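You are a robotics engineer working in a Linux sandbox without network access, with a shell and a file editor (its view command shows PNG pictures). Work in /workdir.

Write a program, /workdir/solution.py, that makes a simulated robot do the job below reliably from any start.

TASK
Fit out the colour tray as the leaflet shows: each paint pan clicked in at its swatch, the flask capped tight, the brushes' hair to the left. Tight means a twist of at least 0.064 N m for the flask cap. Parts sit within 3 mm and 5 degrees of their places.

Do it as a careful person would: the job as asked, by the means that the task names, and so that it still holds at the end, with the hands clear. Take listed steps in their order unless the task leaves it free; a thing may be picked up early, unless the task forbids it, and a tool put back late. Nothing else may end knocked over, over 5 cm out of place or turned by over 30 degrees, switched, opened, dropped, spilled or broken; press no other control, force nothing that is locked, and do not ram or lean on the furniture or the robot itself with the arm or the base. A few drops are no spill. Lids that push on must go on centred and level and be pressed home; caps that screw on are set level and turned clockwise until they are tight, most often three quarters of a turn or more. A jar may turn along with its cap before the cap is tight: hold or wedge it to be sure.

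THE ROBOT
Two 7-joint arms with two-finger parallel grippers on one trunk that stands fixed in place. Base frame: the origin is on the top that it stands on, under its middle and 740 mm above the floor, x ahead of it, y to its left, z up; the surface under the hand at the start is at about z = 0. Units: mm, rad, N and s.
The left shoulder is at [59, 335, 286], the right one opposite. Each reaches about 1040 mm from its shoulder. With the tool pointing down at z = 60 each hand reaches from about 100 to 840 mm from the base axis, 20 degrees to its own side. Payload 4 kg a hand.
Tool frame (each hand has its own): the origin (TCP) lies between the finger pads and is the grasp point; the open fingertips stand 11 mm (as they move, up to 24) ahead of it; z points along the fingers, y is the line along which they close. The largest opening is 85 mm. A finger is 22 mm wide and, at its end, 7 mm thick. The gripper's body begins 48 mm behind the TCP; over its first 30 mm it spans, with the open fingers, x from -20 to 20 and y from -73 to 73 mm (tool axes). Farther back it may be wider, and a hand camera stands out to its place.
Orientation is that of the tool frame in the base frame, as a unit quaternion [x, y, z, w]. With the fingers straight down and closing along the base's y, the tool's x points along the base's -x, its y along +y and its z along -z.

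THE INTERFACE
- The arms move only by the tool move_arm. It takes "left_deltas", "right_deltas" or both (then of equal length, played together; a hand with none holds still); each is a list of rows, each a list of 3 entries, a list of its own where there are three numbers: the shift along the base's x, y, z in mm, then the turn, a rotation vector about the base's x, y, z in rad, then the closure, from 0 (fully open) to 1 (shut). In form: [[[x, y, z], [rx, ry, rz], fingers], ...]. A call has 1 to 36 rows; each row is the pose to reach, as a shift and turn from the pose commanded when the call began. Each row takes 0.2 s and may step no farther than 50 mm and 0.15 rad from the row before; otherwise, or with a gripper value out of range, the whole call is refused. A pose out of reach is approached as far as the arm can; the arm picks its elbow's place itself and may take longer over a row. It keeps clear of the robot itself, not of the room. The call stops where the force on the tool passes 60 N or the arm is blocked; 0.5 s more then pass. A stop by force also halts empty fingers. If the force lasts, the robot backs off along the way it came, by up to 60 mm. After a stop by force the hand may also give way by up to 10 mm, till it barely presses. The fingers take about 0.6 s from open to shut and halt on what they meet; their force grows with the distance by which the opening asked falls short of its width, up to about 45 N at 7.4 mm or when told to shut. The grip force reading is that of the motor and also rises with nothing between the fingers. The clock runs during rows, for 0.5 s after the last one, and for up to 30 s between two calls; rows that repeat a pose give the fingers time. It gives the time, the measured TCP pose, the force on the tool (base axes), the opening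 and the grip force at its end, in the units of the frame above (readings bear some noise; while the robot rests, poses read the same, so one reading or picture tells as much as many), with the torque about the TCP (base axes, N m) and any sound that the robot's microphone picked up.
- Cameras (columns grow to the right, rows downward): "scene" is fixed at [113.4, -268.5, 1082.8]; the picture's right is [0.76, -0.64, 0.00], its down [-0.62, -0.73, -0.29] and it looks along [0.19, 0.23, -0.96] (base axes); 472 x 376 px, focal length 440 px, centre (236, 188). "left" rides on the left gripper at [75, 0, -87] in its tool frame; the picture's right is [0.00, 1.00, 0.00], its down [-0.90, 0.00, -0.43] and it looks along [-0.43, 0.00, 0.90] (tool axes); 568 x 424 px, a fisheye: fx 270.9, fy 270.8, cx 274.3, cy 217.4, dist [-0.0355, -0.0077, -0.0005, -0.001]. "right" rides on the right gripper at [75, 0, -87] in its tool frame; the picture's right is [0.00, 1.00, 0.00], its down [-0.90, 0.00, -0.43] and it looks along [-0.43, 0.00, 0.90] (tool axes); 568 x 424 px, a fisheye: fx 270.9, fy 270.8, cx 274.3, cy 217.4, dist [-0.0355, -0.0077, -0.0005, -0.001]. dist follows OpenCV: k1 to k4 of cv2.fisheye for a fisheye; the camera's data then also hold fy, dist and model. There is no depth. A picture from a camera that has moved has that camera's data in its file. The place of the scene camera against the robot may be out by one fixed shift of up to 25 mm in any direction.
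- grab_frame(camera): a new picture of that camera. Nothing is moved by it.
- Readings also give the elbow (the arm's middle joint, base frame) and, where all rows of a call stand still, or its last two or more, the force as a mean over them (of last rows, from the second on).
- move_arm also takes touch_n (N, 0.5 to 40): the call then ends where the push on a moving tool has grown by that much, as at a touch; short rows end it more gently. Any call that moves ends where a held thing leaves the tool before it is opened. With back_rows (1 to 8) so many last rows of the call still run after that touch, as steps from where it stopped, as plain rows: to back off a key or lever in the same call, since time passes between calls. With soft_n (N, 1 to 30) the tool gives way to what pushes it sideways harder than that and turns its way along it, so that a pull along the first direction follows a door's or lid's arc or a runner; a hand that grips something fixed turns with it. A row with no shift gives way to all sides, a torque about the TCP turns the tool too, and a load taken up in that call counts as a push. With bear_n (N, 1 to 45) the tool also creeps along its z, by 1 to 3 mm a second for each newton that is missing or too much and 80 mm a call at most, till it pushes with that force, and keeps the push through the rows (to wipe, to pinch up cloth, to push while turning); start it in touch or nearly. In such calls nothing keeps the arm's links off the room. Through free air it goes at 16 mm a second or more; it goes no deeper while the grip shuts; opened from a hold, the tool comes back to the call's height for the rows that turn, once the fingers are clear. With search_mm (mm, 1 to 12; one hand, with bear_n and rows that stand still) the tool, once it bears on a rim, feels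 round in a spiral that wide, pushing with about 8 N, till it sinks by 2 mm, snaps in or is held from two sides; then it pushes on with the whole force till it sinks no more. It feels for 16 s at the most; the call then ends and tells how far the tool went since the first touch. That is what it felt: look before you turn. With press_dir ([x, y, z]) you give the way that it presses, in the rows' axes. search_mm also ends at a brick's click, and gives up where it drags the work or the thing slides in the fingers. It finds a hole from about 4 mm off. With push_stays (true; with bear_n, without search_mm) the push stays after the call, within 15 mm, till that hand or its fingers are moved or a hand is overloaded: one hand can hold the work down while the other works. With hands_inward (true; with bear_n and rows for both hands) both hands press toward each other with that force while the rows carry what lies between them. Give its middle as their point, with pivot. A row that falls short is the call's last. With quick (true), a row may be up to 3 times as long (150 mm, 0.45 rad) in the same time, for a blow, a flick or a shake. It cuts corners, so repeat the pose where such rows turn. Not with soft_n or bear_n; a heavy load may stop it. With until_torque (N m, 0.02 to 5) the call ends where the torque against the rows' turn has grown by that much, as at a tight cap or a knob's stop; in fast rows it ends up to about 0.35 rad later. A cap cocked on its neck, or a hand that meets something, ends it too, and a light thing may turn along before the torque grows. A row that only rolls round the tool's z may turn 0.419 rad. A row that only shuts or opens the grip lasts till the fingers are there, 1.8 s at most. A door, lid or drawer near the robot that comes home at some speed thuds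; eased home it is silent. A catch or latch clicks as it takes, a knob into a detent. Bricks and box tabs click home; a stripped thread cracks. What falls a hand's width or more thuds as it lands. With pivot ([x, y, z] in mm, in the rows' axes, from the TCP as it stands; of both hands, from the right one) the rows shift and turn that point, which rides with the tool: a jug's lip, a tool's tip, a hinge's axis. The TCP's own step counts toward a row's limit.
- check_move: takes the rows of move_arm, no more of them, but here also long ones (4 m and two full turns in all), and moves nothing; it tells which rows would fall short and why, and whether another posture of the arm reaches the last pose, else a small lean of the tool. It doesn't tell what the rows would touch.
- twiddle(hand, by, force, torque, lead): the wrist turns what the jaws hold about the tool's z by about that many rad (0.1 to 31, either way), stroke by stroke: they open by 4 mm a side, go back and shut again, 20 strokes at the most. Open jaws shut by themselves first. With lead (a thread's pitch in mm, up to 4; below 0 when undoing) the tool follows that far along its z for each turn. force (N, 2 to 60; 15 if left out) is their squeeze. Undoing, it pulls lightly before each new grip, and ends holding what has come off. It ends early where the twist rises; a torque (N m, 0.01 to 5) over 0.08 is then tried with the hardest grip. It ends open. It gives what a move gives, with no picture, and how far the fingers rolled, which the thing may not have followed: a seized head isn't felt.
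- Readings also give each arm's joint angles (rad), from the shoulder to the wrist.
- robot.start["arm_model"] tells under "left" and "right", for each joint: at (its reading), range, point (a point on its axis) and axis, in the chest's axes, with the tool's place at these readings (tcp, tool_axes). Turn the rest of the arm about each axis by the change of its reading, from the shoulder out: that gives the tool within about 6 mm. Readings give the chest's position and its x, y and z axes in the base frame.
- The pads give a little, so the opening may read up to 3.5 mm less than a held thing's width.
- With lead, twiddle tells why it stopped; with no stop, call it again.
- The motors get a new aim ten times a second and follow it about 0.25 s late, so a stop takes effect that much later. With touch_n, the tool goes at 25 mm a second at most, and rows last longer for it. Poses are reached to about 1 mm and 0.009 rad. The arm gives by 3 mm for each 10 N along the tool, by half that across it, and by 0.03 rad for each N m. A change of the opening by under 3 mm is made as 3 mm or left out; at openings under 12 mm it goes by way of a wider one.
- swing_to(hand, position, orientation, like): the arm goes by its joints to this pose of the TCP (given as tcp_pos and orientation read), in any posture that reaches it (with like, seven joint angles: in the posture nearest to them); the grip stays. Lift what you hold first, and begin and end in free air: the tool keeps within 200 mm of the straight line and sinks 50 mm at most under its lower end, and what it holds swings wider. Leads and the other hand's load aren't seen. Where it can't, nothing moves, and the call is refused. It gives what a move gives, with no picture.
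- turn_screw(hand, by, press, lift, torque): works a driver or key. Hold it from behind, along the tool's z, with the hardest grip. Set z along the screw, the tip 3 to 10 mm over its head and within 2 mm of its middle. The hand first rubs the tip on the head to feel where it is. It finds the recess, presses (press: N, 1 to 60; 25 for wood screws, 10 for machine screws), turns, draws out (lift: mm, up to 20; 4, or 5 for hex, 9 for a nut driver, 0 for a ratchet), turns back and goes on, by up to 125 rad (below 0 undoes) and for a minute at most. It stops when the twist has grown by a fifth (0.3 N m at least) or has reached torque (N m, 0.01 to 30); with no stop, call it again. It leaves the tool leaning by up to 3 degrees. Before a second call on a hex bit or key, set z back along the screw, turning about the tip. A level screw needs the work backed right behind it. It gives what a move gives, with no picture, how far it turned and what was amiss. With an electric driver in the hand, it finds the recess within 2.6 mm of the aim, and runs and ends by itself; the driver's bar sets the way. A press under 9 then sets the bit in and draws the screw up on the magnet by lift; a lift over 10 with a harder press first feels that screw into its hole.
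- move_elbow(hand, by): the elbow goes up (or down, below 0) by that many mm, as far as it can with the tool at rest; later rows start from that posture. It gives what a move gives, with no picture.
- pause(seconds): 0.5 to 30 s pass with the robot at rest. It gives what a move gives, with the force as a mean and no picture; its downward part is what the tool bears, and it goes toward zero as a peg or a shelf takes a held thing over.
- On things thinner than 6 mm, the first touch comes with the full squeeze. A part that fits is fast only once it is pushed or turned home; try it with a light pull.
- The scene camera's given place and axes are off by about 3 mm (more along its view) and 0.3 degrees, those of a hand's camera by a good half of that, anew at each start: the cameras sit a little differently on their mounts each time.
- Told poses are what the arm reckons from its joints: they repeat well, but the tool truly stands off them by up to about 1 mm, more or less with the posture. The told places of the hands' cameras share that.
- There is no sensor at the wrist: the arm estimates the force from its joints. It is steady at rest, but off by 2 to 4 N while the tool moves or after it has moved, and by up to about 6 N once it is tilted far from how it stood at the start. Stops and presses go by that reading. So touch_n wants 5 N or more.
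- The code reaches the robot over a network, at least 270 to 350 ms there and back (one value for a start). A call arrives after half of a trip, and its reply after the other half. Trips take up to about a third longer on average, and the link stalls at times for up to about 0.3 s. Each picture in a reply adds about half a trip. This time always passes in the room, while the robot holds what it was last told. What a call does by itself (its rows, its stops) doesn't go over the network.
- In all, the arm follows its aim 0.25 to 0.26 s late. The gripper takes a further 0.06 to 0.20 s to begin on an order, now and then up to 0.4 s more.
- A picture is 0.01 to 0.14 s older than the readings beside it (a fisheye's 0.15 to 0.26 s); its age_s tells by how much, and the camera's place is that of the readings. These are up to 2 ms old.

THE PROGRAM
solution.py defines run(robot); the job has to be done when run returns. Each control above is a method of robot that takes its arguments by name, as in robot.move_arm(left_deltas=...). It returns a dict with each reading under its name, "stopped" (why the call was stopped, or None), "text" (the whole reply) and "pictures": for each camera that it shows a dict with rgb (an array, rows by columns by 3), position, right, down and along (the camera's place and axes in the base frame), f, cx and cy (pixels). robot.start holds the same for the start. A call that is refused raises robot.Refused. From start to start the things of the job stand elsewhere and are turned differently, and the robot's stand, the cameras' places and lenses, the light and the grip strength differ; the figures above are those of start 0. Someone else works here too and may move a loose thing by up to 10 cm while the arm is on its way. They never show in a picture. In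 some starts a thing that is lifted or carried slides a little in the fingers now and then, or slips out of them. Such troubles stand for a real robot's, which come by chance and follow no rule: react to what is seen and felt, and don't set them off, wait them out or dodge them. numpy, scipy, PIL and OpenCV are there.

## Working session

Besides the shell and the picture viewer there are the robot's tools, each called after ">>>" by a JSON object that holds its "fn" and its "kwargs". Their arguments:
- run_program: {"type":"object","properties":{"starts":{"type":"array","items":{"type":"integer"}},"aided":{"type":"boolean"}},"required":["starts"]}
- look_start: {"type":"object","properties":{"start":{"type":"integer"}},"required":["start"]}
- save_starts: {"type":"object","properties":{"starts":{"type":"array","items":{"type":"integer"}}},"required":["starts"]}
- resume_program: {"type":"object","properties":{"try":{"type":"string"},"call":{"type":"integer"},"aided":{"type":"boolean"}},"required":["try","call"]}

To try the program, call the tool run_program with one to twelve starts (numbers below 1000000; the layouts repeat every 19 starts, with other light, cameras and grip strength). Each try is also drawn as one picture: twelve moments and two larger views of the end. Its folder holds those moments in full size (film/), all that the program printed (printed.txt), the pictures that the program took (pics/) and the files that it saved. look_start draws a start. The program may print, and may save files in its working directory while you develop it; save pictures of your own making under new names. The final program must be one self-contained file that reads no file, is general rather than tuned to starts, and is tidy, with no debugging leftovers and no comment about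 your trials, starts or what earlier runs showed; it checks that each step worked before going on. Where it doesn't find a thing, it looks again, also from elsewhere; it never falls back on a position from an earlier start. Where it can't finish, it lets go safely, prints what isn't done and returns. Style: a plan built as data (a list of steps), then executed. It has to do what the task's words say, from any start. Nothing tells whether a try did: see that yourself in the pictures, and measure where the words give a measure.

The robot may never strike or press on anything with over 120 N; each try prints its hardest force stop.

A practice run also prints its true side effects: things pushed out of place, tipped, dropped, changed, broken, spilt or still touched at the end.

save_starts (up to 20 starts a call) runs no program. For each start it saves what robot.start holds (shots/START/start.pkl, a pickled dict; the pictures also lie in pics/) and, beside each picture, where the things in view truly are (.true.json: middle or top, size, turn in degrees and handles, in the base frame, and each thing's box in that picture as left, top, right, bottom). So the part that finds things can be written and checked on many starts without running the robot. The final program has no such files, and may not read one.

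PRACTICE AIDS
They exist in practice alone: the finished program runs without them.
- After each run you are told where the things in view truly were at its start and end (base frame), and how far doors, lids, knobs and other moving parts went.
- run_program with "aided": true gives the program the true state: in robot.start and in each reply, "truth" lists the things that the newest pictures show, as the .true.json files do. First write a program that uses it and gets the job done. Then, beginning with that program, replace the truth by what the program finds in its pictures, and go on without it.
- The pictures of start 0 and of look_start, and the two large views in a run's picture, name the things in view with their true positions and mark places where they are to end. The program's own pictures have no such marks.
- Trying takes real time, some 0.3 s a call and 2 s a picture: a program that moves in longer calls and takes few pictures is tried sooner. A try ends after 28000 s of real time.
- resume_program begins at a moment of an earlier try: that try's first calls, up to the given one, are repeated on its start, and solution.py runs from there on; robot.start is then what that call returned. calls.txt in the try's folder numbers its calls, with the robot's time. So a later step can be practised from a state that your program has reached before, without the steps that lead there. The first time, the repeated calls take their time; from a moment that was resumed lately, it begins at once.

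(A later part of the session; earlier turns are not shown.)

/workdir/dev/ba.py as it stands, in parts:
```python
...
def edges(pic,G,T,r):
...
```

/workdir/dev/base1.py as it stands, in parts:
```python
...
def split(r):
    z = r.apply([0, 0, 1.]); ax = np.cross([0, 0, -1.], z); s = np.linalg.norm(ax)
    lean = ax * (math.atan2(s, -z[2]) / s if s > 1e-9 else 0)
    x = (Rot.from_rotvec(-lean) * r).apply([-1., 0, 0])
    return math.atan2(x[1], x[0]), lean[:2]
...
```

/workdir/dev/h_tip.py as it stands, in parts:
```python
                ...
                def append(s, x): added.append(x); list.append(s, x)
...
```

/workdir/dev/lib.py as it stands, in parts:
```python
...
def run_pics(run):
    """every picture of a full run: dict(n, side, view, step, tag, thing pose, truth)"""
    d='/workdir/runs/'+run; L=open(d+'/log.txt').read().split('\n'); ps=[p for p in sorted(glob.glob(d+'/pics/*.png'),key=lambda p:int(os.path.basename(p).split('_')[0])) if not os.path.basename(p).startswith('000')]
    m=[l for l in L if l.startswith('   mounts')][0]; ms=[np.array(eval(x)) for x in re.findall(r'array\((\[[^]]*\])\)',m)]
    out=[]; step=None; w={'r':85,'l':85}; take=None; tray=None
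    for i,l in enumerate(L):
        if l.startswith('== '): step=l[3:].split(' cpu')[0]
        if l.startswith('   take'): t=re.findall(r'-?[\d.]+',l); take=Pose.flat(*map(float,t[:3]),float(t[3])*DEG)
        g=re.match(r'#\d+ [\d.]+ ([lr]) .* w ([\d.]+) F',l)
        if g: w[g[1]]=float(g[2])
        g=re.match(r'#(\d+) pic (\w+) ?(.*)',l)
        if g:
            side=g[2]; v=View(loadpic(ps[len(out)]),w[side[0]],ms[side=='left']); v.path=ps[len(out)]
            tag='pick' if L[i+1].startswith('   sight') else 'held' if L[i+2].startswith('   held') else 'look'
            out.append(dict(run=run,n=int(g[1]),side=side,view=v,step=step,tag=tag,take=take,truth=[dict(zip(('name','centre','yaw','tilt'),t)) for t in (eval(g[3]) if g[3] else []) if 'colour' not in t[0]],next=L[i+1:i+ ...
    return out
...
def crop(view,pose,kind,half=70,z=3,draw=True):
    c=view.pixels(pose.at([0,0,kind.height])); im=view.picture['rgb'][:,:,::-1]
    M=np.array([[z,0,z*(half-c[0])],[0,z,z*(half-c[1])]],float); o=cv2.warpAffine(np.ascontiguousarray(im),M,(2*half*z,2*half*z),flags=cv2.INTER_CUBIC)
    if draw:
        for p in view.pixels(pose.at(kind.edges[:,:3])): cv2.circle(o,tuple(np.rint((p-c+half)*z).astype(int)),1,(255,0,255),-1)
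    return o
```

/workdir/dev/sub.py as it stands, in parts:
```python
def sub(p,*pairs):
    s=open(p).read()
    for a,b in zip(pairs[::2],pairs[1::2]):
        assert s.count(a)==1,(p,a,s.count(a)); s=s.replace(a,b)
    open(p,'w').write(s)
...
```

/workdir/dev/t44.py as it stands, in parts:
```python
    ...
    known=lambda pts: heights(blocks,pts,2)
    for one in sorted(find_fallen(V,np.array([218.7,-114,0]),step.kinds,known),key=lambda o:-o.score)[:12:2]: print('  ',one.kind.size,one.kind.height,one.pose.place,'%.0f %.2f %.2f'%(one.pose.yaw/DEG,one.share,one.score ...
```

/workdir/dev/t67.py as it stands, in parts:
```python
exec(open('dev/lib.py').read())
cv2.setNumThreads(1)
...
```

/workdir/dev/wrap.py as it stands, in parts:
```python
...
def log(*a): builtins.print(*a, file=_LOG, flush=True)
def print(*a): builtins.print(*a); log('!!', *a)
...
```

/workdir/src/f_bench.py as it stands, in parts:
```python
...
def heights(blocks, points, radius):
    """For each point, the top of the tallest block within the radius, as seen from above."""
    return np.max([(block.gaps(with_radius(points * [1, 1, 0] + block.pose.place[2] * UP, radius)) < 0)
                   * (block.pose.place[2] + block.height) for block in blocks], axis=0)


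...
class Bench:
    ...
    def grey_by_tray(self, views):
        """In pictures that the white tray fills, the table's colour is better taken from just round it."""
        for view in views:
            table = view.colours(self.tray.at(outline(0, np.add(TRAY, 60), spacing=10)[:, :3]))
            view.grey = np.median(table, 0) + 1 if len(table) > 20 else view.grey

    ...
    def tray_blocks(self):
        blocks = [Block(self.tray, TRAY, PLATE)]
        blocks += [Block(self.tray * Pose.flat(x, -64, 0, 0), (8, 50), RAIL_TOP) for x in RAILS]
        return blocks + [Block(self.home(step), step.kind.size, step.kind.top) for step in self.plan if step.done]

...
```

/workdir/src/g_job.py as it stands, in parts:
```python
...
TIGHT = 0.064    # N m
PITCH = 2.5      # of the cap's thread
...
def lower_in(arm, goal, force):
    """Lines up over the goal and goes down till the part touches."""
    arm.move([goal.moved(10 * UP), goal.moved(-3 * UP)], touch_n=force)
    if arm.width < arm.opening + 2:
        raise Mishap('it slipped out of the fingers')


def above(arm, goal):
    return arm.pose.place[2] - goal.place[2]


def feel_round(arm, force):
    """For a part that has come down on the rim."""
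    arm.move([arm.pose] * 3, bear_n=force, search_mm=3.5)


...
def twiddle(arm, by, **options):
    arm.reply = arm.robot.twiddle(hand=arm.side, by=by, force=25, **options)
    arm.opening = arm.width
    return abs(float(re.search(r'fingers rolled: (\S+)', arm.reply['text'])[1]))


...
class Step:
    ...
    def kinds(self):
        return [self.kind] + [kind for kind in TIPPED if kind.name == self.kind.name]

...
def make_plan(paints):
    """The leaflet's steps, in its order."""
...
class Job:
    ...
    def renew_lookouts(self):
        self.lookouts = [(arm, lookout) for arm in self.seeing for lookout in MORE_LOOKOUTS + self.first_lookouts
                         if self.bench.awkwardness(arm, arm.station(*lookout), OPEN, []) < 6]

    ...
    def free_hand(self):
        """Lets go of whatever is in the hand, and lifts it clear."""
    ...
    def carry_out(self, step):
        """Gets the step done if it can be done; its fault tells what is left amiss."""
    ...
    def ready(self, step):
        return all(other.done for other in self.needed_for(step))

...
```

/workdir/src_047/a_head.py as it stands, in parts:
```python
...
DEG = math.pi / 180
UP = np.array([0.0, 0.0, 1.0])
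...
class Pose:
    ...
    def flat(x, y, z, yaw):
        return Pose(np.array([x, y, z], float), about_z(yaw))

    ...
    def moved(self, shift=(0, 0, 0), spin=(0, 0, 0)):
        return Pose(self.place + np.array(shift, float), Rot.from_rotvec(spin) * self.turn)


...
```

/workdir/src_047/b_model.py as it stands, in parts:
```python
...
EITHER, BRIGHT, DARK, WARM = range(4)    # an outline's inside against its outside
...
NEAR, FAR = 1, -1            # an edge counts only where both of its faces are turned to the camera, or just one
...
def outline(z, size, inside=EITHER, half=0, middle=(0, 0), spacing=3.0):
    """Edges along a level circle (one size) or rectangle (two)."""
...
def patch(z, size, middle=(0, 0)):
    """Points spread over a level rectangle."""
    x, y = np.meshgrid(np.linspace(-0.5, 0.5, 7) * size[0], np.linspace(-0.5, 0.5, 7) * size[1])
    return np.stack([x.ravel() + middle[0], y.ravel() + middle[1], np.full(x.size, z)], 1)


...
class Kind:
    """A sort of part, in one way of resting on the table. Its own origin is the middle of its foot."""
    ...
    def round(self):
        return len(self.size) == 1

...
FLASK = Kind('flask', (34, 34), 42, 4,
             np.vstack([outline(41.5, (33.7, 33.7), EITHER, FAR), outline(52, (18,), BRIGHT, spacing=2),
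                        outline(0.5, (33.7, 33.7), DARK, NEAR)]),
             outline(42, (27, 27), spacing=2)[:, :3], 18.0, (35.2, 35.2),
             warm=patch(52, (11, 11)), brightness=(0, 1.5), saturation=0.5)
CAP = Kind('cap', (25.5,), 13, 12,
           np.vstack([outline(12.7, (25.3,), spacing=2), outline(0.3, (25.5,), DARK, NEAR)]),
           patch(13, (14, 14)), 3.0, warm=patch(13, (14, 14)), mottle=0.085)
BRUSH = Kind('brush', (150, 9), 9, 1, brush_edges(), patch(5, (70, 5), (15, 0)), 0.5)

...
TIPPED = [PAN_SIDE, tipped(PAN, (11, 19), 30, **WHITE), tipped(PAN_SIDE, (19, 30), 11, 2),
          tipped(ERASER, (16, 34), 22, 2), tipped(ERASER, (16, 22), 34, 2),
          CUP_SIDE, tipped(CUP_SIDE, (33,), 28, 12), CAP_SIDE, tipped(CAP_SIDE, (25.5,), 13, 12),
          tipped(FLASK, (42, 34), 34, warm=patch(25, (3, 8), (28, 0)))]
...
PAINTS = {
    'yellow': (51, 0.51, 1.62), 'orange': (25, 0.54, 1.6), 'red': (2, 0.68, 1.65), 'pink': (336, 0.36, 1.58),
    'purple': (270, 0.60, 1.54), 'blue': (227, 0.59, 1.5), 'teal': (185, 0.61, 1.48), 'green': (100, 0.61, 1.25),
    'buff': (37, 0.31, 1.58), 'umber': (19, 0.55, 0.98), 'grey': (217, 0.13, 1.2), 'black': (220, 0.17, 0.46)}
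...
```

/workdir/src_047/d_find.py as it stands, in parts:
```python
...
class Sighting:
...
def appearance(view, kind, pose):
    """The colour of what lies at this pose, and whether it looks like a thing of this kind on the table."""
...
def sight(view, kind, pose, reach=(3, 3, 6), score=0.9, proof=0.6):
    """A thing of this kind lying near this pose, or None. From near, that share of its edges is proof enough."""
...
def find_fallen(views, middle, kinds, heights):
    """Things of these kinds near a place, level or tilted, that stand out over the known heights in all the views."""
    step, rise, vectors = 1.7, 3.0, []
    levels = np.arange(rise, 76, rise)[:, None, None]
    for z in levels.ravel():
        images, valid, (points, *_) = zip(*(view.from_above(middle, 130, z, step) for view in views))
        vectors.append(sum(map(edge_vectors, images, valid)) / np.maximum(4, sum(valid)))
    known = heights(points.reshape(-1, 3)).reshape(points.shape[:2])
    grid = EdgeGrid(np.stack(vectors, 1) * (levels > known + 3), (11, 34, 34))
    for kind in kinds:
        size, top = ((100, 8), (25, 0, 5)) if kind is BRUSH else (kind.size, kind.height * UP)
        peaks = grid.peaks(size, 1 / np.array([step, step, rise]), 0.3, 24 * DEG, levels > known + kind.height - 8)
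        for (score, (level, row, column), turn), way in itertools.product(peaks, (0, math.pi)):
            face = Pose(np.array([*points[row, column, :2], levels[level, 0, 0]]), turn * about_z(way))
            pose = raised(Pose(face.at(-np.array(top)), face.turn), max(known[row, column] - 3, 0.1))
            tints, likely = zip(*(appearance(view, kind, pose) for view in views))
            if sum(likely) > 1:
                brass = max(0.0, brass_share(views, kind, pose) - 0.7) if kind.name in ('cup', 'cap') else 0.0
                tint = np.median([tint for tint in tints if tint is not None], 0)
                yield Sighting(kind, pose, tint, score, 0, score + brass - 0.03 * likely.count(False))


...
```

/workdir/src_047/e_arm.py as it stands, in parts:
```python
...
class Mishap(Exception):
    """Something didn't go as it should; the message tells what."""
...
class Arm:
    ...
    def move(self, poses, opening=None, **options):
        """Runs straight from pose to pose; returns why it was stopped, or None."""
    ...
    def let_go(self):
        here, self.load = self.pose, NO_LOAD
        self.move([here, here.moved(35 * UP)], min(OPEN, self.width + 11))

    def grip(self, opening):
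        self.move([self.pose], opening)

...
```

```bash
cd /workdir && cat > /tmp/t1.py <<'EOF'
exec(open('dev/lib.py').read())
P=run_pics('051_start4018')
L=open('runs/051_start4018/log.txt').read().split('\n')
def nums(a,b): return [int(m[1]) for l in L[a:b] if (m:=re.match(r'#(\d+) pic',l))]
CAPPED = replace(FLASK, warm=patch(55, (14, 14)), edges=np.vstack([
    outline(41.5, (33.7, 33.7), EITHER, FAR), outline(54.7, (25.3,), spacing=2), outline(0.5, (33.7, 33.7), DARK, NEAR)]))
b=Bench(); b.tray=Pose.flat(329.9,-88.9,0,89.6*DEG); b.plan=make_plan(list(PAINTS))
for s in b.plan: s.done = s.name!='flask'
class C:
    def occupied(s,p): return np.zeros(len(p))
    to_tall=None
    def read(s,g,p): return np.ones(len(p))
b.chart=C()
step=b.plan[16]; print(step.name)
for a,c,place in ((516,532,[270.1,-27.1,14]),(626,642,[270.1,-27.1,14]),(650,665,[180,100,0])):
    vs=[p['view'] for p in P if p['n'] in nums(a,c)][-5:]; b.grey_by_tray(vs); place=np.array(place,float)
    print(len(vs), [v.path[-14:] for v in vs])
    for kind in (FLASK,CAPPED):
        blocks=b.tray_blocks()
        for one in find_fallen(vs,place,[kind],lambda p: heights(blocks,p,2)):
            print(kind is CAPPED, one.pose.place, round(one.pose.yaw/DEG), '%.2f %.2f'%(one.share,one.score))
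        pose=Pose.flat(252.3,-12.6,18,7.5*DEG) if place[2] else Pose.flat(181.7,96,0,29.5*DEG)
        print('  ', [(bool(appearance(v,kind,pose)[1]), (lambda o:o and round(o.share,2))(sight(v,kind,pose))) for v in vs])
    if a==516:
        cv2.imwrite('v/a.png',np.hstack([crop(v,pose,CAPPED,50,3) for v in vs]))
EOF
timeout 200 python /tmp/t1.py
```

```text
flask
5 ['/474_right.png', '/477_right.png', '/480_right.png', '/483_right.png', '/488_right.png']
False [254.  -12.6  18. ] 8 0.51 0.51
False [254.  -12.6  18. ] -172 0.51 0.51
   [(True, np.float64(0.41)), (True, None), (True, np.float64(0.32)), (True, np.float64(0.31)), (True, None)]
True [254.  -12.6  18. ] 8 0.51 0.51
True [254.  -12.6  18. ] -172 0.51 0.51
   [(True, np.float64(0.77)), (True, np.float64(0.58)), (True, np.float64(0.54)), (True, np.float64(0.75)), (True, np.float64(0.72))]
5 ['/599_right.png', '/602_right.png', '/606_right.png', '/610_right.png', '/614_right.png']
False [252.3 -12.6  18. ] 8 0.53 0.53
False [252.3 -12.6  18. ] -172 0.53 0.53
False [252.3  21.4  18. ] 8 0.32 0.23
False [252.3  21.4  18. ] -172 0.32 0.23
   [(True, np.float64(0.5)), (True, None), (True, None), (True, np.float64(0.34)), (True, np.float64(0.31))]
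True [252.3 -12.6  18. ] 8 0.53 0.53
True [252.3 -12.6  18. ] -172 0.53 0.53
True [252.3  21.4  18. ] 8 0.32 0.23
True [252.3  21.4  18. ] -172 0.32 0.23
   [(True, np.float64(0.82)), (True, np.float64(0.61)), (True, np.float64(0.62)), (True, np.float64(0.81)), (True, np.float64(0.72))]
5 ['/627_right.png', '/630_right.png', '/633_right.png', '/637_right.png', '/641_right.png']
False [179.2  99.2   3. ] 30 0.59 0.56
False [179.2  99.2   3. ] -150 0.59 0.56
   [(True, np.float64(0.41)), (True, np.float64(0.51)), (False, None), (True, np.float64(0.38)), (True, np.float64(0.41))]
True [179.2  99.2   3. ] 30 0.59 0.56
True [179.2  99.2   3. ] -150 0.59 0.56
   [(True, np.float64(0.81)), (True, np.float64(0.92)), (False, None), (True, np.float64(0.99)), (True, np.float64(0.96))]
```

```bash
cd /workdir && cat > /tmp/e2.py <<'EOF'
exec(open('dev/sub.py').read())
sub('src/b_model.py','''BRUSH = Kind('brush',''','''CAPPED = replace(FLASK, edges=np.vstack([FLASK.edges[FLASK.edges[:, 2] < 50], outline(54.7, (25.3,), spacing=2)]),
                 warm=patch(55, (14, 14)))
BRUSH = Kind('brush',''')
sub('src/g_job.py','''[kind for kind in TIPPED if kind.name == self.kind.name]''','''[kind for kind in (*TIPPED, CAPPED) if kind.name == self.kind.name]''')
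sub('src/d_find.py','''                tint = np.median([tint for tint in tints if tint is not None], 0)
                yield Sighting(kind, pose, tint, score, 0, score + brass - 0.03 * likely.count(False))
''','''                hidden = 0.1 * (kind is CAPPED)
                tint = np.median([tint for tint in tints if tint is not None], 0)
                yield Sighting(kind, pose, tint, score, 0, score + brass + hidden - 0.03 * likely.count(False))
''')
EOF
python /tmp/e2.py
cat > dev/h_cap.py <<'EOF'

_mp = make_plan
_co = Job.carry_out
def _gt(self):
    full = self.bench.plan
    failures = []
    self.renew_lookouts()
    while left := [step for step in self.bench.plan if step.kind in (FLASK, CAP) and not step.done and self.ready(step) and failures.count(step) < 2]:
        step = left[0]
        try:
            self.carry_out(step)
        except Mishap as mishap:
            step.fault = str(mishap); print('FAILED', step.name, mishap)
            self.free_hand()
        if not step.done:
            failures.append(step)
            self.renew_lookouts()
Job.go_through = _gt
_so = screw_on
_first = [True]
def screw_on(arm, goal):
    if not _first: return _so(arm, goal)
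    _first.pop()
    mode = int(abs(arm.robot.start['left_tcp_pos'][0]) * 10) % 3
    print('mode', mode)
    lower_in(arm, goal, 6)
    if above(arm, goal) > 6.5: feel_round(arm, 8)
    if mode == 0:
        twiddle(arm, 4, torque=2 * TIGHT, lead=PITCH)
    else:
        twiddle(arm, 11 if mode == 1 else 6, torque=2 * TIGHT, lead=PITCH); arm.grip(17.5)
        here = arm.pose
        arm.move([here.moved(9 * UP), here.moved(9 * UP + np.array([5., 4, 0]) * (mode == 1), spin=-0.6 * UP)])
        arm.move([arm.pose.moved(-8 * UP)], touch_n=6)
    arm.let_go()
    raise Mishap('it did not come tight')
EOF
dev/build.sh dev/h_cap.py; grep -n "^[A-Za-z_]*(\|^from\|^import" src/a_head.py
```

```text
5:import contextlib
6:import functools
7:import itertools
8:import math
9:import re
10:from dataclasses import dataclass, field, replace
12:import cv2
13:import numpy as np
14:from scipy.optimize import linear_sum_assignment
15:from scipy.spatial.transform import Rotation as Rot
```

>>> {"fn": "run_program", "kwargs": {"starts": [4018,4017,4010,4011,4012,4013]}}

```text
start 4018: the program ran to its end; ended at 1066 s after 572 calls; force stops 5, the hardest at 69 N; side effects: none; picture: runs/052_start4018/film.png
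truly, at the start (base frame, mm): colour tray middle [340.0, -95.0, 17.0], turned 90.0 degrees; square water flask middle [270.0, -363.0, 26.0], turned -39.0 degrees; brass dipper cup middle [380.0, -337.0, 14.0], turned -96.0 degrees; brass dipper cup middle [458.0, -430.0, 14.0], turned -49.0 degrees; putty eraser middle [176.0, -128.0, 8.0], turned 68.0 degrees; china mixing tile middle [194.0, -477.0, 8.0], turned 159.0 degrees; red pocket brush middle [515.0, -105.0, 16.0], turned -93.0 degrees; blue pocket brush middle [478.0, -103.0, 16.0], turned -93.0 degrees; yellow paint pan middle [492.0, 132.0, 6.0], turned -58.0 degrees; orange paint pan middle [42.0, 99.0, 6.0], turned -46.0 degrees; red paint pan middle [506.0, 68.0, 6.0], turned -69.0 degrees; pink paint pan middle [323.0, 205.0, 6.0], turned -118.0 degrees; purple paint pan middle [465.0, 247.0, 6.0], turned 152.0 degrees; blue paint pan middle [99.0, 34.0, 6.0], turned -26.0 degrees; teal paint pan middle [363.0, 163.0, 6.0], turned 85.0 degrees; green paint pan middle [548.0, 164.0, 6.0], turned -74.0 degrees
truly, at the end (base frame, mm): colour tray middle [335.0, -93.0, 17.0], turned 90.0 degrees; square water flask middle [275.0, -31.0, 40.0], turned 178.0 degrees; brass dipper cup middle [380.0, -337.0, 14.0], turned -96.0 degrees; brass dipper cup middle [458.0, -430.0, 14.0], turned -49.0 degrees; putty eraser middle [176.0, -128.0, 8.0], turned 68.0 degrees; china mixing tile middle [194.0, -477.0, 8.0], turned 159.0 degrees; red pocket brush middle [515.0, -105.0, 16.0], turned -93.0 degrees; blue pocket brush middle [478.0, -103.0, 16.0], turned -93.0 degrees; yellow paint pan middle [492.0, 132.0, 6.0], turned -58.0 degrees; orange paint pan middle [42.0, 99.0, 6.0], turned -46.0 degrees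; red paint pan middle [506.0, 68.0, 6.0], turned -69.0 degrees; pink paint pan middle [323.0, 205.0, 6.0], turned -118.0 degrees; purple paint pan middle [465.0, 247.0, 6.0], turned 152.0 degrees; blue paint pan middle [99.0, 34.0, 6.0], turned -26.0 degrees; teal paint pan middle [363.0, 163.0, 6.0], turned 85.0 degrees; green paint pan middle [548.0, 164.0, 6.0], turned -74.0 degrees
mode 2
flask cap: it did not come tight; trying again
flask cap: it did not come tight; trying again
flask cap: the left hand did not arrive; trying again
flask cap: the left hand did not arrive; trying again
flask cap: the left hand did not arrive; trying again
flask cap: the left hand did not arrive; trying again
flask cap: the left hand did not arrive; trying again
flask cap: the left hand did not arrive; trying again
flask cap: the left hand did not arrive; trying again
flask cap: the left hand did not arrive; trying again
flask cap: the left hand did not arrive; trying again
flask: it is not at its place at the check
FAILED flask cap the flask is not at its place
Not done: yellow pan (not begun)
Not done: orange pan (not begun)
Not done: red pan (not begun)
Not done: pink pan (not begun)
Not done: purple pan (not begun)
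Not done: blue pan (not begun)
Not done: teal pan (not begun)
Not done: green pan (not begun)
Not done: buff pan (not begun)
Not done: umber pan (not begun)
Not done: grey pan (not begun)
Not done: black pan (not begun)
Not done: eraser (not begun)
Not done: mixing tile (not begun)
Not done: back cup (not begun)
Not done: front cup (not begun)
Not done: red brush (not begun)
Not done: blue brush (not begun)

start 4017: the program ran to its end; ended at 645 s after 277 calls; force stops 1, the hardest at 60 N; side effects: none; picture: runs/052_start4017/film.png
truly, at the start (base frame, mm): colour tray middle [338.0, 20.0, 17.0], turned -90.0 degrees; square water flask middle [118.0, -157.0, 26.0], turned -43.0 degrees; brass dipper cup middle [349.0, -204.0, 14.0], turned 25.0 degrees; brass dipper cup middle [223.0, -311.0, 14.0], turned 123.0 degrees; putty eraser middle [500.0, -98.0, 8.0], turned -111.0 degrees; china mixing tile middle [381.0, -396.0, 8.0], turned 164.0 degrees; red pocket brush middle [513.0, 28.0, 16.0], turned -94.0 degrees; blue pocket brush middle [476.0, 30.0, 16.0], turned -94.0 degrees; yellow paint pan middle [488.0, 262.0, 6.0], turned -75.0 degrees; orange paint pan middle [151.0, 381.0, 6.0], turned 60.0 degrees; red paint pan middle [481.0, 173.0, 6.0], turned -86.0 degrees; pink paint pan middle [258.0, 274.0, 6.0], turned -64.0 degrees; purple paint pan middle [520.0, 303.0, 6.0], turned 90.0 degrees; blue paint pan middle [142.0, 86.0, 6.0], turned 23.0 degrees; teal paint pan middle [218.0, 345.0, 6.0], turned 176.0 degrees; green paint pan middle [435.0, 304.0, 6.0], turned -95.0 degrees
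truly, at the end (base frame, mm): colour tray middle [338.0, 20.0, 17.0], turned -90.0 degrees; square water flask middle [398.0, -42.0, 40.0], turned -92.0 degrees; brass dipper cup middle [349.0, -204.0, 14.0], turned 25.0 degrees; brass dipper cup middle [223.0, -311.0, 14.0], turned 123.0 degrees; putty eraser middle [500.0, -98.0, 8.0], turned -111.0 degrees; china mixing tile middle [381.0, -396.0, 8.0], turned 164.0 degrees; red pocket brush middle [513.0, 28.0, 16.0], turned -94.0 degrees; blue pocket brush middle [476.0, 30.0, 16.0], turned -94.0 degrees; yellow paint pan middle [488.0, 262.0, 6.0], turned -75.0 degrees; orange paint pan middle [151.0, 381.0, 6.0], turned 60.0 degrees; red paint pan middle [481.0, 173.0, 6.0], turned -86.0 degrees; pink paint pan middle [258.0, 274.0, 6.0], turned -64.0 degrees; purple paint pan middle [520.0, 303.0, 6.0], turned 90.0 degrees; blue paint pan middle [142.0, 86.0, 6.0], turned 23.0 degrees; teal paint pan middle [218.0, 345.0, 6.0], turned 176.0 degrees; green paint pan middle [435.0, 304.0, 6.0], turned -95.0 degrees
flask: it could not be seated; trying again
mode 2
flask cap: it did not come tight; trying again
flask cap: it did not come tight; trying again
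flask cap: the left hand did not arrive; trying again
flask: it is not at its place at the check
FAILED flask cap the flask is not at its place
Not done: yellow pan (not begun)
Not done: orange pan (not begun)
Not done: red pan (not begun)
Not done: pink pan (not begun)
Not done: purple pan (not begun)
Not done: blue pan (not begun)
Not done: teal pan (not begun)
Not done: green pan (not begun)
Not done: buff pan (not begun)
Not done: umber pan (not begun)
Not done: grey pan (not begun)
Not done: black pan (not begun)
Not done: eraser (not begun)
Not done: mixing tile (not begun)
Not done: back cup (not begun)
Not done: front cup (not begun)
Not done: red brush (not begun)
Not done: blue brush (not begun)

start 4010: the program ran to its end; ended at 1096 s after 574 calls; force stops 1, the hardest at 66 N; side effects: none; picture: runs/052_start4010/film.png
truly, at the start (base frame, mm): colour tray middle [338.0, 20.0, 17.0], turned -90.0 degrees; square water flask middle [158.0, -53.0, 26.0], turned 171.0 degrees; brass dipper cup middle [218.0, -209.0, 14.0], turned -76.0 degrees; brass dipper cup middle [482.0, -149.0, 14.0], turned 74.0 degrees; putty eraser middle [379.0, -199.0, 8.0], turned -62.0 degrees; china mixing tile middle [488.0, -239.0, 8.0], turned -91.0 degrees; red pocket brush middle [508.0, 7.0, 16.0], turned -90.0 degrees; blue pocket brush middle [471.0, 7.0, 16.0], turned -90.0 degrees; yellow paint pan middle [490.0, 141.0, 6.0], turned -99.0 degrees; orange paint pan middle [22.0, 256.0, 6.0], turned 12.0 degrees; red paint pan middle [502.0, 209.0, 6.0], turned -68.0 degrees; pink paint pan middle [273.0, 270.0, 6.0], turned -95.0 degrees; purple paint pan middle [412.0, 416.0, 6.0], turned 54.0 degrees; blue paint pan middle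 [135.0, 170.0, 6.0], turned -124.0 degrees; teal paint pan middle [384.0, 265.0, 6.0], turned 11.0 degrees; green paint pan middle [493.0, 300.0, 6.0], turned -116.0 degrees
truly, at the end (base frame, mm): colour tray middle [338.0, 20.0, 17.0], turned -90.0 degrees; square water flask middle [135.0, 9.0, 17.0], turned 104.0 degrees; brass dipper cup middle [218.0, -209.0, 14.0], turned -76.0 degrees; brass dipper cup middle [482.0, -149.0, 14.0], turned 74.0 degrees; putty eraser middle [379.0, -199.0, 8.0], turned -62.0 degrees; china mixing tile middle [488.0, -239.0, 8.0], turned -91.0 degrees; red pocket brush middle [508.0, 7.0, 16.0], turned -90.0 degrees; blue pocket brush middle [471.0, 7.0, 16.0], turned -90.0 degrees; yellow paint pan middle [490.0, 141.0, 6.0], turned -99.0 degrees; orange paint pan middle [22.0, 256.0, 6.0], turned 12.0 degrees; red paint pan middle [502.0, 209.0, 6.0], turned -68.0 degrees; pink paint pan middle [273.0, 270.0, 6.0], turned -95.0 degrees; purple paint pan middle [412.0, 416.0, 6.0], turned 54.0 degrees; blue paint pan middle [135.0, 170.0, 6.0], turned -124.0 degrees; teal paint pan middle [384.0, 265.0, 6.0], turned 11.0 degrees; green paint pan middle [493.0, 300.0, 6.0], turned -116.0 degrees
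mode 1
flask cap: it did not come tight; trying again
flask cap: the left hand did not arrive; trying again
flask cap: the left hand did not arrive; trying again
flask: it is not at its place at the check
FAILED flask cap the flask is not at its place
flask cap: it did not come tight; trying again
flask cap: it slipped out of the fingers; trying again
flask cap: the fingers met something on the way down; trying again
flask cap: the fingers met something on the way down; trying again
flask cap: the fingers met something on the way down; trying again
flask cap: it is not where it was seen; trying again
flask cap: the fingers did not close on it; trying again
flask: it is not at its place at the check
FAILED flask cap the flask is not at its place
time cap

start 4011: the program ran to its end; ended at 255 s after 137 calls; force stops 0; side effects: none; picture: runs/052_start4011/film.png
truly, at the start (base frame, mm): colour tray middle [338.0, 114.0, 17.0], turned -94.0 degrees; square water flask middle [220.0, -94.0, 26.0], turned -175.0 degrees; brass dipper cup middle [312.0, -259.0, 14.0], turned -109.0 degrees; brass dipper cup middle [350.0, -145.0, 14.0], turned -39.0 degrees; putty eraser middle [411.0, -106.0, 8.0], turned -143.0 degrees; china mixing tile middle [487.0, -261.0, 8.0], turned -59.0 degrees; red pocket brush middle [519.0, 120.0, 16.0], turned -90.0 degrees; blue pocket brush middle [482.0, 120.0, 16.0], turned -90.0 degrees; yellow paint pan middle [486.0, 278.0, 6.0], turned 42.0 degrees; orange paint pan middle [66.0, 448.0, 6.0], turned 3.0 degrees; red paint pan middle [362.0, 393.0, 6.0], turned -101.0 degrees; pink paint pan middle [314.0, 396.0, 6.0], turned -97.0 degrees; purple paint pan middle [429.0, 540.0, 6.0], turned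 88.0 degrees; blue paint pan middle [103.0, 166.0, 6.0], turned -2.0 degrees; teal paint pan middle [234.0, 455.0, 6.0], turned 157.0 degrees; green paint pan middle [424.0, 318.0, 6.0], turned -104.0 degrees
truly, at the end (base frame, mm): colour tray middle [338.0, 114.0, 17.0], turned -94.0 degrees; square water flask middle [394.0, 49.0, 40.0], turned -96.0 degrees; brass dipper cup middle [312.0, -259.0, 14.0], turned -109.0 degrees; brass dipper cup middle [350.0, -145.0, 14.0], turned -39.0 degrees; putty eraser middle [411.0, -106.0, 8.0], turned -143.0 degrees; china mixing tile middle [487.0, -261.0, 8.0], turned -59.0 degrees; red pocket brush middle [519.0, 120.0, 16.0], turned -90.0 degrees; blue pocket brush middle [482.0, 120.0, 16.0], turned -90.0 degrees; yellow paint pan middle [486.0, 278.0, 6.0], turned 42.0 degrees; orange paint pan middle [66.0, 448.0, 6.0], turned 3.0 degrees; red paint pan middle [362.0, 393.0, 6.0], turned -101.0 degrees; pink paint pan middle [314.0, 396.0, 6.0], turned -97.0 degrees; purple paint pan middle [429.0, 540.0, 6.0], turned 88.0 degrees; blue paint pan middle [103.0, 166.0, 6.0], turned -2.0 degrees; teal paint pan middle [234.0, 455.0, 6.0], turned 157.0 degrees; green paint pan middle [424.0, 318.0, 6.0], turned -104.0 degrees
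mode 0
flask cap: it did not come tight; trying again
Not done: yellow pan (not begun)
Not done: orange pan (not begun)
Not done: red pan (not begun)
Not done: pink pan (not begun)
Not done: purple pan (not begun)
Not done: blue pan (not begun)
Not done: teal pan (not begun)
Not done: green pan (not begun)
Not done: buff pan (not begun)
Not done: umber pan (not begun)
Not done: grey pan (not begun)
Not done: black pan (not begun)
Not done: eraser (not begun)
Not done: mixing tile (not begun)
Not done: back cup (not begun)
Not done: front cup (not begun)
Not done: red brush (not begun)
Not done: blue brush (not begun)

start 4012: the program ran to its end; ended at 486 s after 209 calls; force stops 0; side effects: none; picture: runs/052_start4012/film.png
truly, at the start (base frame, mm): colour tray middle [345.0, -6.0, 17.0], turned -88.0 degrees; square water flask middle [153.0, -156.0, 26.0], turned -47.0 degrees; brass dipper cup middle [221.0, -234.0, 14.0], turned 10.0 degrees; brass dipper cup middle [286.0, -332.0, 14.0], turned -87.0 degrees; putty eraser middle [373.0, -293.0, 8.0], turned 9.0 degrees; china mixing tile middle [473.0, -245.0, 8.0], turned 165.0 degrees; red pocket brush middle [519.0, 20.0, 16.0], turned -90.0 degrees; blue pocket brush middle [482.0, 20.0, 16.0], turned -90.0 degrees; yellow paint pan middle [295.0, 318.0, 6.0], turned -99.0 degrees; orange paint pan middle [198.0, 339.0, 6.0], turned 58.0 degrees; red paint pan middle [383.0, 250.0, 6.0], turned -89.0 degrees; pink paint pan middle [263.0, 223.0, 6.0], turned -78.0 degrees; purple paint pan middle [495.0, 340.0, 6.0], turned 29.0 degrees; blue paint pan middle [111.0, 128.0, 6.0], turned -113.0 degrees; teal paint pan middle [183.0, 257.0, 6.0], turned 162.0 degrees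; green paint pan middle [456.0, 285.0, 6.0], turned -171.0 degrees
truly, at the end (base frame, mm): colour tray middle [345.0, -6.0, 17.0], turned -88.0 degrees; square water flask middle [408.0, -66.0, 40.0], turned 90.0 degrees; brass dipper cup middle [221.0, -234.0, 14.0], turned 10.0 degrees; brass dipper cup middle [286.0, -332.0, 14.0], turned -87.0 degrees; putty eraser middle [373.0, -293.0, 8.0], turned 9.0 degrees; china mixing tile middle [473.0, -245.0, 8.0], turned 165.0 degrees; red pocket brush middle [519.0, 20.0, 16.0], turned -90.0 degrees; blue pocket brush middle [482.0, 20.0, 16.0], turned -90.0 degrees; yellow paint pan middle [295.0, 318.0, 6.0], turned -99.0 degrees; orange paint pan middle [198.0, 339.0, 6.0], turned 58.0 degrees; red paint pan middle [383.0, 250.0, 6.0], turned -89.0 degrees; pink paint pan middle [263.0, 223.0, 6.0], turned -78.0 degrees; purple paint pan middle [495.0, 340.0, 6.0], turned 29.0 degrees; blue paint pan middle [111.0, 128.0, 6.0], turned -113.0 degrees; teal paint pan middle [183.0, 257.0, 6.0], turned 162.0 degrees; green paint pan middle [456.0, 285.0, 6.0], turned -171.0 degrees
flask: it is not where it was seen; trying again
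mode 0
flask cap: it did not come tight; trying again
flask cap: it did not come tight; trying again
Not done: yellow pan (not begun)
Not done: orange pan (not begun)
Not done: red pan (not begun)
Not done: pink pan (not begun)
Not done: purple pan (not begun)
Not done: blue pan (not begun)
Not done: teal pan (not begun)
Not done: green pan (not begun)
Not done: buff pan (not begun)
Not done: umber pan (not begun)
Not done: grey pan (not begun)
Not done: black pan (not begun)
Not done: eraser (not begun)
Not done: mixing tile (not begun)
Not done: back cup (not begun)
Not done: front cup (not begun)
Not done: red brush (not begun)
Not done: blue brush (not begun)

start 4013: the program ran to its end; ended at 1112 s after 623 calls; force stops 9, the hardest at 70 N; side effects: none; picture: runs/052_start4013/film.png
truly, at the start (base frame, mm): colour tray middle [346.0, -140.0, 17.0], turned -91.0 degrees; square water flask middle [325.0, -355.0, 26.0], turned -96.0 degrees; brass dipper cup middle [490.0, -262.0, 14.0], turned -28.0 degrees; brass dipper cup middle [372.0, -415.0, 14.0], turned 60.0 degrees; putty eraser middle [126.0, -210.0, 8.0], turned 89.0 degrees; china mixing tile middle [455.0, -402.0, 8.0], turned 76.0 degrees; red pocket brush middle [519.0, -130.0, 16.0], turned -90.0 degrees; blue pocket brush middle [482.0, -130.0, 16.0], turned -90.0 degrees; yellow paint pan middle [259.0, 50.0, 6.0], turned -95.0 degrees; orange paint pan middle [107.0, 89.0, 6.0], turned -27.0 degrees; red paint pan middle [514.0, 77.0, 6.0], turned -71.0 degrees; pink paint pan middle [373.0, 137.0, 6.0], turned -111.0 degrees; purple paint pan middle [486.0, 176.0, 6.0], turned -47.0 degrees; blue paint pan middle [190.0, -23.0, 6.0], turned -90.0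 degrees; teal paint pan middle [327.0, 185.0, 6.0], turned 110.0 degrees; green paint pan middle [436.0, 109.0, 6.0], turned -99.0 degrees
truly, at the end (base frame, mm): colour tray middle [346.0, -140.0, 17.0], turned -91.0 degrees; square water flask middle [200.0, -80.0, 26.0], turned -93.0 degrees; brass dipper cup middle [490.0, -262.0, 14.0], turned -28.0 degrees; brass dipper cup middle [372.0, -415.0, 14.0], turned 60.0 degrees; putty eraser middle [126.0, -210.0, 8.0], turned 89.0 degrees; china mixing tile middle [455.0, -402.0, 8.0], turned 76.0 degrees; red pocket brush middle [519.0, -130.0, 16.0], turned -90.0 degrees; blue pocket brush middle [482.0, -130.0, 16.0], turned -90.0 degrees; yellow paint pan middle [259.0, 50.0, 6.0], turned -95.0 degrees; orange paint pan middle [107.0, 89.0, 6.0], turned -27.0 degrees; red paint pan middle [514.0, 77.0, 6.0], turned -71.0 degrees; pink paint pan middle [373.0, 137.0, 6.0], turned -111.0 degrees; purple paint pan middle [486.0, 176.0, 6.0], turned -47.0 degrees; blue paint pan middle [190.0, -23.0, 6.0], turned -90.0 degrees; teal paint pan middle [327.0, 185.0, 6.0], turned 110.0 degrees; green paint pan middle [436.0, 109.0, 6.0], turned -99.0 degrees
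mode 2
flask cap: it did not come tight; trying again
flask cap: it did not come tight; trying again
flask cap: the right hand did not arrive; trying again
flask cap: the right hand did not arrive; trying again
flask cap: the right hand did not arrive; trying again
flask cap: the right hand did not arrive; trying again
flask cap: the right hand did not arrive; trying again
flask cap: the right hand did not arrive; trying again
flask cap: the right hand did not arrive; trying again
flask cap: the right hand did not arrive; trying again
flask cap: the right hand did not arrive; trying again
flask: it is not at its place at the check
flask: it is not where it was seen; trying again
flask cap: it could not be seated; trying again
flask cap: the right hand did not arrive; trying again
flask cap: the right hand did not arrive; trying again
time cap
```

```bash
cd /workdir; d=runs/052_start4018; awk '/== flask cap/{f=1} f' $d/log.txt | grep -v -E "pic |tray |move_elbow" | sed 's/ q \[.*//' | cut -c1-260 | head -90
```

```text
== flask cap cpu 18
#63 101.8 r 15  [ 460.  -330.3  480.7] [-234.    -0.3] w 45.2 F [ 1.  -0.6 -0.6] Mz -0.25  
   take [ 222.7 -289.8    0. ] 0.0 (25.5,) q1.14 4 left w 25.5 lean 0 direct
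#65 107.8 l 24  [ 222.8 -289.6   54.2] [-269.9   -0.3] w 38.4 F [-0.2 -0.1  0.9] Mz -0.04  
   sight ('[ 222.8 -289.3    0. ] 0.0', 'share 0.90', array([41., 37., 12.]))
#67 110.3 l 2 {'touch_n': 12} [ 223.1 -289.8   26.2] [-269.9   -0.1] w 38.4 F [-0.2 -0.1  2.2] Mz 0.16  
#68 111.5 l 1  [ 223.2 -289.7   26.4] [-269.9   -0.1] w 26.0 F [-0.2  0.   2.1] Mz 0.15  
#70 116.0 l 16  [280.1 -33.5  97.4] [89.2  0.2] w 26.0 F [-1.  -0.8  0.6] Mz 0.06  
!! mode 2
#72 118.3 l 2 {'touch_n': 6} [280.8 -32.4  85.5] [89.7  0.2] w 26.0 F [-0.7  0.6  0.8] Mz 0.16 stopped in row 2 (left hand): touch 
#73 140.5 l twiddle0 {'hand': 'left', 'by': 6, 'force': 25, 'torque': 0.128, 'lead': 2.5} [281.6 -31.7  83.7] [-74.  -0.] w 38.8 F [-0.4 -0.6 -0.5] Mz 0.15  ['fingers rolled: 6.004', 'strokes: 3']
#74 141.9 l 1  [281.6 -31.6  83.8] [-74.   0.] w 26.0 F [-0.8 -0.6 -0.1] Mz 0.11  
#75 143.9 l 6  [281.5 -31.3  92.4] [-108.4   -0. ] w 26.0 F [-1.4 -0.5 -0.8] Mz 0.01  
#76 145.3 l 1 {'touch_n': 6} [281.1 -31.6  88.8] [-108.4   -0. ] w 26.0 F [-1.1 -0.4  0.9] Mz 0.05 stopped in row 1 (left hand): touch 
#77 146.9 l 2  [281.7 -31.  124.1] [-108.3    0. ] w 37.2 F [-0.8  0.  -0.6] Mz 0.07  
!! flask cap: it did not come tight; trying again
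#78 147.9 l 1  [281.3 -31.  123.7] [-108.4    0.1] w 37.2 F [-1.  -0.2 -0.4] Mz 0.09  
#81 155.1 l 24  [ 265.7 -112.1  148.1] [87.7  2.3] w 85.3 F [0.4 0.8 0.1] Mz 0.04  
#83 162.0 l 21  [ 251.4 -134.6  167.8] [-108.3    4. ] w 85.3 F [0.5 0.  0.3] Mz 0.02  
#86 164.3 l 3  [301.1 -99.6 190.6] [-108.3  -11.5] w 85.3 F [-0.6 -0.8  0.1] Mz -0.1  
#89 166.8 l 4  [190.  -89.2 177.7] [-108.3   -4. ] w 85.3 F [ 0.7 -1.3  1. ] Mz 0.09  
#92 170.8 l 11  [166.1 -99.9 159.9] [-190.9   10.7] w 85.3 F [-0.2 -0.3  1.1] Mz 0.09  
#93 172.0 l 2  [ 163.2 -109.5  160.2] [-198.3   12. ] w 85.3 F [ 0.6 -1.1 -0.6] Mz 0.09  
#96 174.0 l 1  [ 186.  -114.9  169.8] [-198.3    4.1] w 85.3 F [ 0.5 -1.3  0.1] Mz 0.19  
#97 175.4 l 3  [243.5 -98.2 190.4] [-198.4  -11.5] w 85.3 F [-0.9  0.9  0.3] Mz -0.02  
   things yellow  492,133 q91/5; orange  41,98 q94/4; red pan 506,69 q90/4; pink pa 322,205 q104/8; purple  465,248 q91/4; blue pa 99,34 q98/7; teal pa 362,162 q100/9; green p 548,165 q68/3?; buff pa 232,112 q92/7; umber p 281,99 q91/9; grey pa 167,45 q85/9; b
   take [279.3 -32.6  57. ] 89.7 (25.5,) q0.87 4 left w 25.5 lean 0 direct
#100 184.4 l 10  [278.9 -33.  110.5] [89.5  0.1] w 38.4 F [-0.3 -1.1  0.5] Mz 0.21  
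   sight ('[282. -28.  57.] 89.7', 'share 0.38', array([40., 38., -5.]))
#102 186.9 l 2 {'touch_n': 12} [281.8 -28.   83.9] [90.  0.] w 38.4 F [-0.1 -1.   1.9] Mz 0.28  
#103 188.3 l 1  [281.8 -28.2  84.9] [-270.     0.1] w 25.6 F [-0.8 -0.7  4. ] Mz 0.25  
#104 199.4 l twiddle0 {'hand': 'left', 'by': -13, 'force': 25, 'lead': -2.5} [280.7 -28.4  90.8] [-20.1   0.2] w 25.6 F [-0.4  0.  -1.2] Mz -0.1 it has come off its thread and is still held ['fingers rolled: -4.363', 'strokes: 2']
#105 200.4 l 1  [280.7 -28.4  90.8] [-20.1   0.2] w 25.6 F [-0.2  0.1 -1.1] Mz -0.11  
#107 206.4 l 24  [280.9 -31.4 104.5] [-197.6   -0.2] w 25.6 F [-0.9  0.2 -0.1] Mz 0.05  
#108 209.7 l 12  [280.  -32.3  97.4] [89.8 -0. ] w 25.6 F [-0.4 -0.2  0. ] Mz 0.07  
#110 212.0 l 2 {'touch_n': 6} [280.3 -32.4  85. ] [89.5  0.1] w 25.6 F [-0.3 -0.6  2.3] Mz 0.17 stopped in row 2 (left hand): touch 
#111 261.2 l twiddle0 {'hand': 'left', 'by': 11, 'force': 25, 'torque': 0.128, 'lead': 2.5} [280.3 -31.1  87.3] [-0.9  0.3] w 38.8 F [-0.5 -0.7  0.3] Mz 0.03  ['fingers rolled: 10.996', 'strokes: 5']
#112 262.6 l 2  [280.3 -31.2 122.8] [-1.   0.2] w 49.6 F [-1.  -1.1 -0.4] Mz 0.11  
!! flask cap: it did not come tight; trying again
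#113 263.6 l 1  [280.5 -31.  122.2] [-0.9  0.3] w 49.6 F [-1.  -1.  -0.4] Mz 0.08  
#116 267.4 l 3  [347.7 -34.1 168.4] [-0.9  3.9] w 85.3 F [-1.2 -1.1 -0.7] Mz 0.1  
#119 269.7 l 3  [384.6  24.1 155.5] [-0.8 16.6] w 85.3 F [-1.2  0.  -0.1] Mz 0.06  
#122 272.0 l 3  [324.3  13.9 177.2] [-0.5 -2.6] w 85.3 F [ 0.5 -0.9  0.5] Mz -0.08  
#124 274.3 l 2  [309.2  23.  185.5] [-0.9 -8.4] w 85.3 F [ 1.2 -1.4  0.2] Mz 0.13  
#127 276.9 l 4  [308.6 -91.  184.3] [-0.9 -8.6] w 85.3 F [ 0.  -0.5 -0.2] Mz 0.26  
#130 280.0 l 7  [386.4 -41.7 167.5] [44.3  4.7] w 85.3 F [-0.6 -0.8  1.3] Mz 0.16  
   sits flask 2 5
   things yellow  492,133 q91/5; orange  41,98 q94/4; red pan 506,69 q96/6; pink pa 322,205 q105/12; purple  465,248 q82/5; blue pa 99,34 q98/8; teal pa 362,162 q103/13; green p 548,165 q68/3?; buff pa 232,112 q95/12; umber p 281,99 q96/14; grey pa 167,45 q88/
   fallen 5 views at [279.3 -32.6  57. ] ('[278.5 -35.1  63. ] 0.0', (25.5,), 13, '1.14', 'tilt 0')
   take [278.5 -35.1  63. ] 0.0 (31.5,) q1.33R 4 left w 31.5 lean 0 staged
#133 291.5 l 7  [277.9 -34.8 117.1] [-0.5 -0.5] w 45.2 F [0.8 0.1 0.1] Mz 0.19  
#134 293.5 l 2 {'touch_n': 12} [278.5 -35.1  89.2] [0.2 0.1] w 45.2 F [ 0.2 -0.5  0.8] Mz 0.27  
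#135 295.4 l 1  [278.3 -34.7  89.4] [0.1 0.2] w 26.0 F [ 0.3 -0.3  0.2] Mz 0.11  
#137 302.0 l 14  [423.9 120.2  65.8] [30.1 -0.3] w 25.6 F [-1.4 -1.1  2.9] Mz 0.14 stopped in row 14 (left hand): the force on the tool passed its limit at 60 N (the readings are from after the stop) ['stops so far: 1, the hardest at 60 N']
!! flask cap: the left hand did not arrive; trying again
#138 303.0 l 1  [423.7 119.5  80.8] [30.1 -0.4] w 25.6 F [-0.5 -1.1  0. ] Mz 0.09  ['stops so far: 1, the hardest at 60 N']
#140 308.0 l 4  [421.1 120.1  65.8] [30.2 -0.3] w 25.6 F [-9.3  6.1 43.8] Mz 0.24  ['stops so far: 1, the hardest at 60 N']
#141 309.3 l 1 {'touch_n': 6} [420.6 120.5  65.7] [30.1 -0.2] w 25.6 F [-0.5  0.1  2.8] Mz 0.18 stopped in row 1 (left hand): touch ['stops so far: 1, the hardest at 60 N']
#142 310.6 l 1 {'touch_n': 12} [420.2 120.5  65.7] [30.1 -0.2] w 25.6 F [-0.9 -0.2  1.9] Mz 0.19 stopped in row 1 (left hand): touch ['stops so far: 1, the hardest at 60 N']
#143 312.1 l 2  [419.7 119.8 100.6] [30.1 -0.1] w 36.8 F [ 0.1 -0.7  0.5] Mz 0.17  ['stops so far: 1, the hardest at 60 N']
#144 313.1 l 1  [420.  119.5 110.4] [30.1 -0.1] w 36.8 F [-0.5 -0.1  0.1] Mz -0.16  ['stops so far: 1, the hardest at 60 N']
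#146 315.4 l 3  [453.3 125.2 167.9] [30.   4.3] w 85.3 F [-1.2 -0.8  1.4] Mz 0.19  ['stops so far: 1, the hardest at 60 N']
#149 317.7 l 3  [485.5 167.7 151.6] [29.7 20.8] w 85.3 F [ 0.2 -0.6  0.8] Mz 0.18  ['stops so far: 1, the hardest at 60 N']
#152 320.3 l 4  [402.7 185.9 174.8] [29.9 -0.8] w 85.3 F [ 0.4  0.6 -0.9] Mz -0.04  ['stops so far: 1, the hardest at 60 N']
#155 322.8 l 4  [417.2  78.9 191.3] [ 30.4 -12.6] w 85.3 F [ 0.2 -0.8  0.2] Mz 0.12  ['stops so far: 1, the hardest at 60 N']
#158 324.9 l 2  [474.8  59.7 171.9] [30.1  1.5] w 85.3 F [-0.5 -0.2  0.7] Mz 0.14  ['stops so far: 1, the hardest at 60 N']
#160 327.7 l 2  [503.5  64.8 163.3] [30.   8.3] w 85.3 F [-0.8 -0.9 -0.7] Mz 0.13  ['stops so far: 1, the hardest at 60 N']
   sits flask 0 0
   things yellow  492,133 q96/10; orange  41,98 q94/4; red pan 506,69 q98/11; pink pa 322,205 q107/17; purple  465,248 q85/7; blue pa 99,34 q98/8; teal pa 362,162 q106/18; green p 548,165 q79/7; buff pa 232,112 q96/14; umber p 281,99 q98/19; grey pa 167,45 q88
   fallen 5 views at [394.1  90.7  49.1] ('[422.2 120.5  41. ] 0.0', (25.5,), 13, '0.90', 'tilt 0')
   take [422.2 120.5  41. ] 0.0 (31.5,) q1.11R 4 left w 31.5 lean 0 staged
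#163 339.8 l 6  [422.3 120.8  95.2] [23.   0.5] w 45.2 F [ 0.  -0.1  0.3] Mz 0.34  ['stops so far: 1, the hardest at 60 N']
#164 341.7 l 2 {'touch_n': 12} [422.2 119.9  67.1] [22.4 -0.1] w 45.2 F [-0.1 -0.4  0.8] Mz 0.28  ['stops so far: 1, the hardest at 60 N']
#165 343.2 l 1  [422.1 120.   67. ] [22.4 -0.2] w 25.6 F [-0.5 -0.3  0.5] Mz 0.28  ['stops so far: 1, the hardest at 60 N']
#167 348.0 l 4  [422.1 120.   65.9] [22.6 -0.4] w 25.6 F [-7.6  6.1 43. ] Mz 0.19  ['stops so far: 1, the hardest at 60 N']
!! flask cap: the left hand did not arrive; trying again
#168 349.0 l 1  [422.1 120.   65.9] [22.6 -0.4] w 25.6 F [ 0.   1.3 10.1] Mz 0.18  ['stops so far: 1, the hardest at 60 N']
#170 354.1 l 4  [422.1 120.   65.8] [22.6 -0.2] w 25.6 F [-6.6  7.5 52.6] Mz 0.16  ['stops so far: 1, the hardest at 60 N']
#171 355.3 l 1 {'touch_n': 6} [421.9 120.   65.9] [22.5 -0.1] w 25.6 F [-0.7 -0.9  2.2] Mz 0.21 stopped in row 1 (left hand): the force on the tool passed its limit at 67 N (the readings are from after the stop) ['stops so far: 2, the hardest at 67 N']
#172 356.8 l 1 {'touch_n': 12} [422.  120.1  66. ] [22.6 -0.2] w 25.6 F [-0.5 -0.3  1.4] Mz 0.18 stopped in row 1 (left hand): touch ['stops so far: 2, the hardest at 67 N']
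#173 358.3 l 2  [422.4 120.3 101.2] [22.6 -0.3] w 36.8 F [ 0.3 -1.5  0.1] Mz -0.01  ['stops so far: 2, the hardest at 67 N']
#174 359.4 l 1  [422.6 120.1 110. ] [22.6 -0.2] w 36.8 F [-0.1 -2.1 -0.8] Mz 0.03  ['stops so far: 2, the hardest at 67 N']
#176 361.8 l 3  [485.5 147.2 167.9] [22.7  4.1] w 85.3 F [-1.2 -0.4 -0.7] Mz -0.03  ['stops so far: 2, the hardest at 67 N']
#179 364.5 l 5  [487.8 206.4 154.7] [60.  17.3] w 85.3 F [-0.2 -2.   0.4] Mz 0.15  ['stops so far: 2, the hardest at 67 N']
#180 365.7 l 2  [494.6 215.4 152.3] [68.  19.7] w 85.3 F [-1.  -1.3 -0.6] Mz 0.25  ['stops so far: 2, the hardest at 67 N']
#183 368.1 l 4  [386.  229.9 160.7] [68.  10.9] w 85.3 F [ 0.5 -0.9 -0.2] Mz 0.04  ['stops so far: 2, the hardest at 67 N']
#186 370.8 l 4  [421.8 174.2 177.7] [42.1 -2.2] w 85.3 F [ 0.  -0.1  1.1] Mz 0.02  ['stops so far: 2, the hardest at 67 N']
#187 372.4 l 4  [450.2 100.1 190.6] [ 23.1 -12. ] w 85.3 F [ 0.2 -0.9 -1.7] Mz 0.18  ['stops so far: 2, the hardest at 67 N']
#190 375.5 l 7  [508.8 137.3 176.6] [68.3 -2.8] w 85.3 F [ 0.6 -1.   0.8] Mz 0.13  ['stops so far: 2, the hardest at 67 N']
   sits flask 0 0
```

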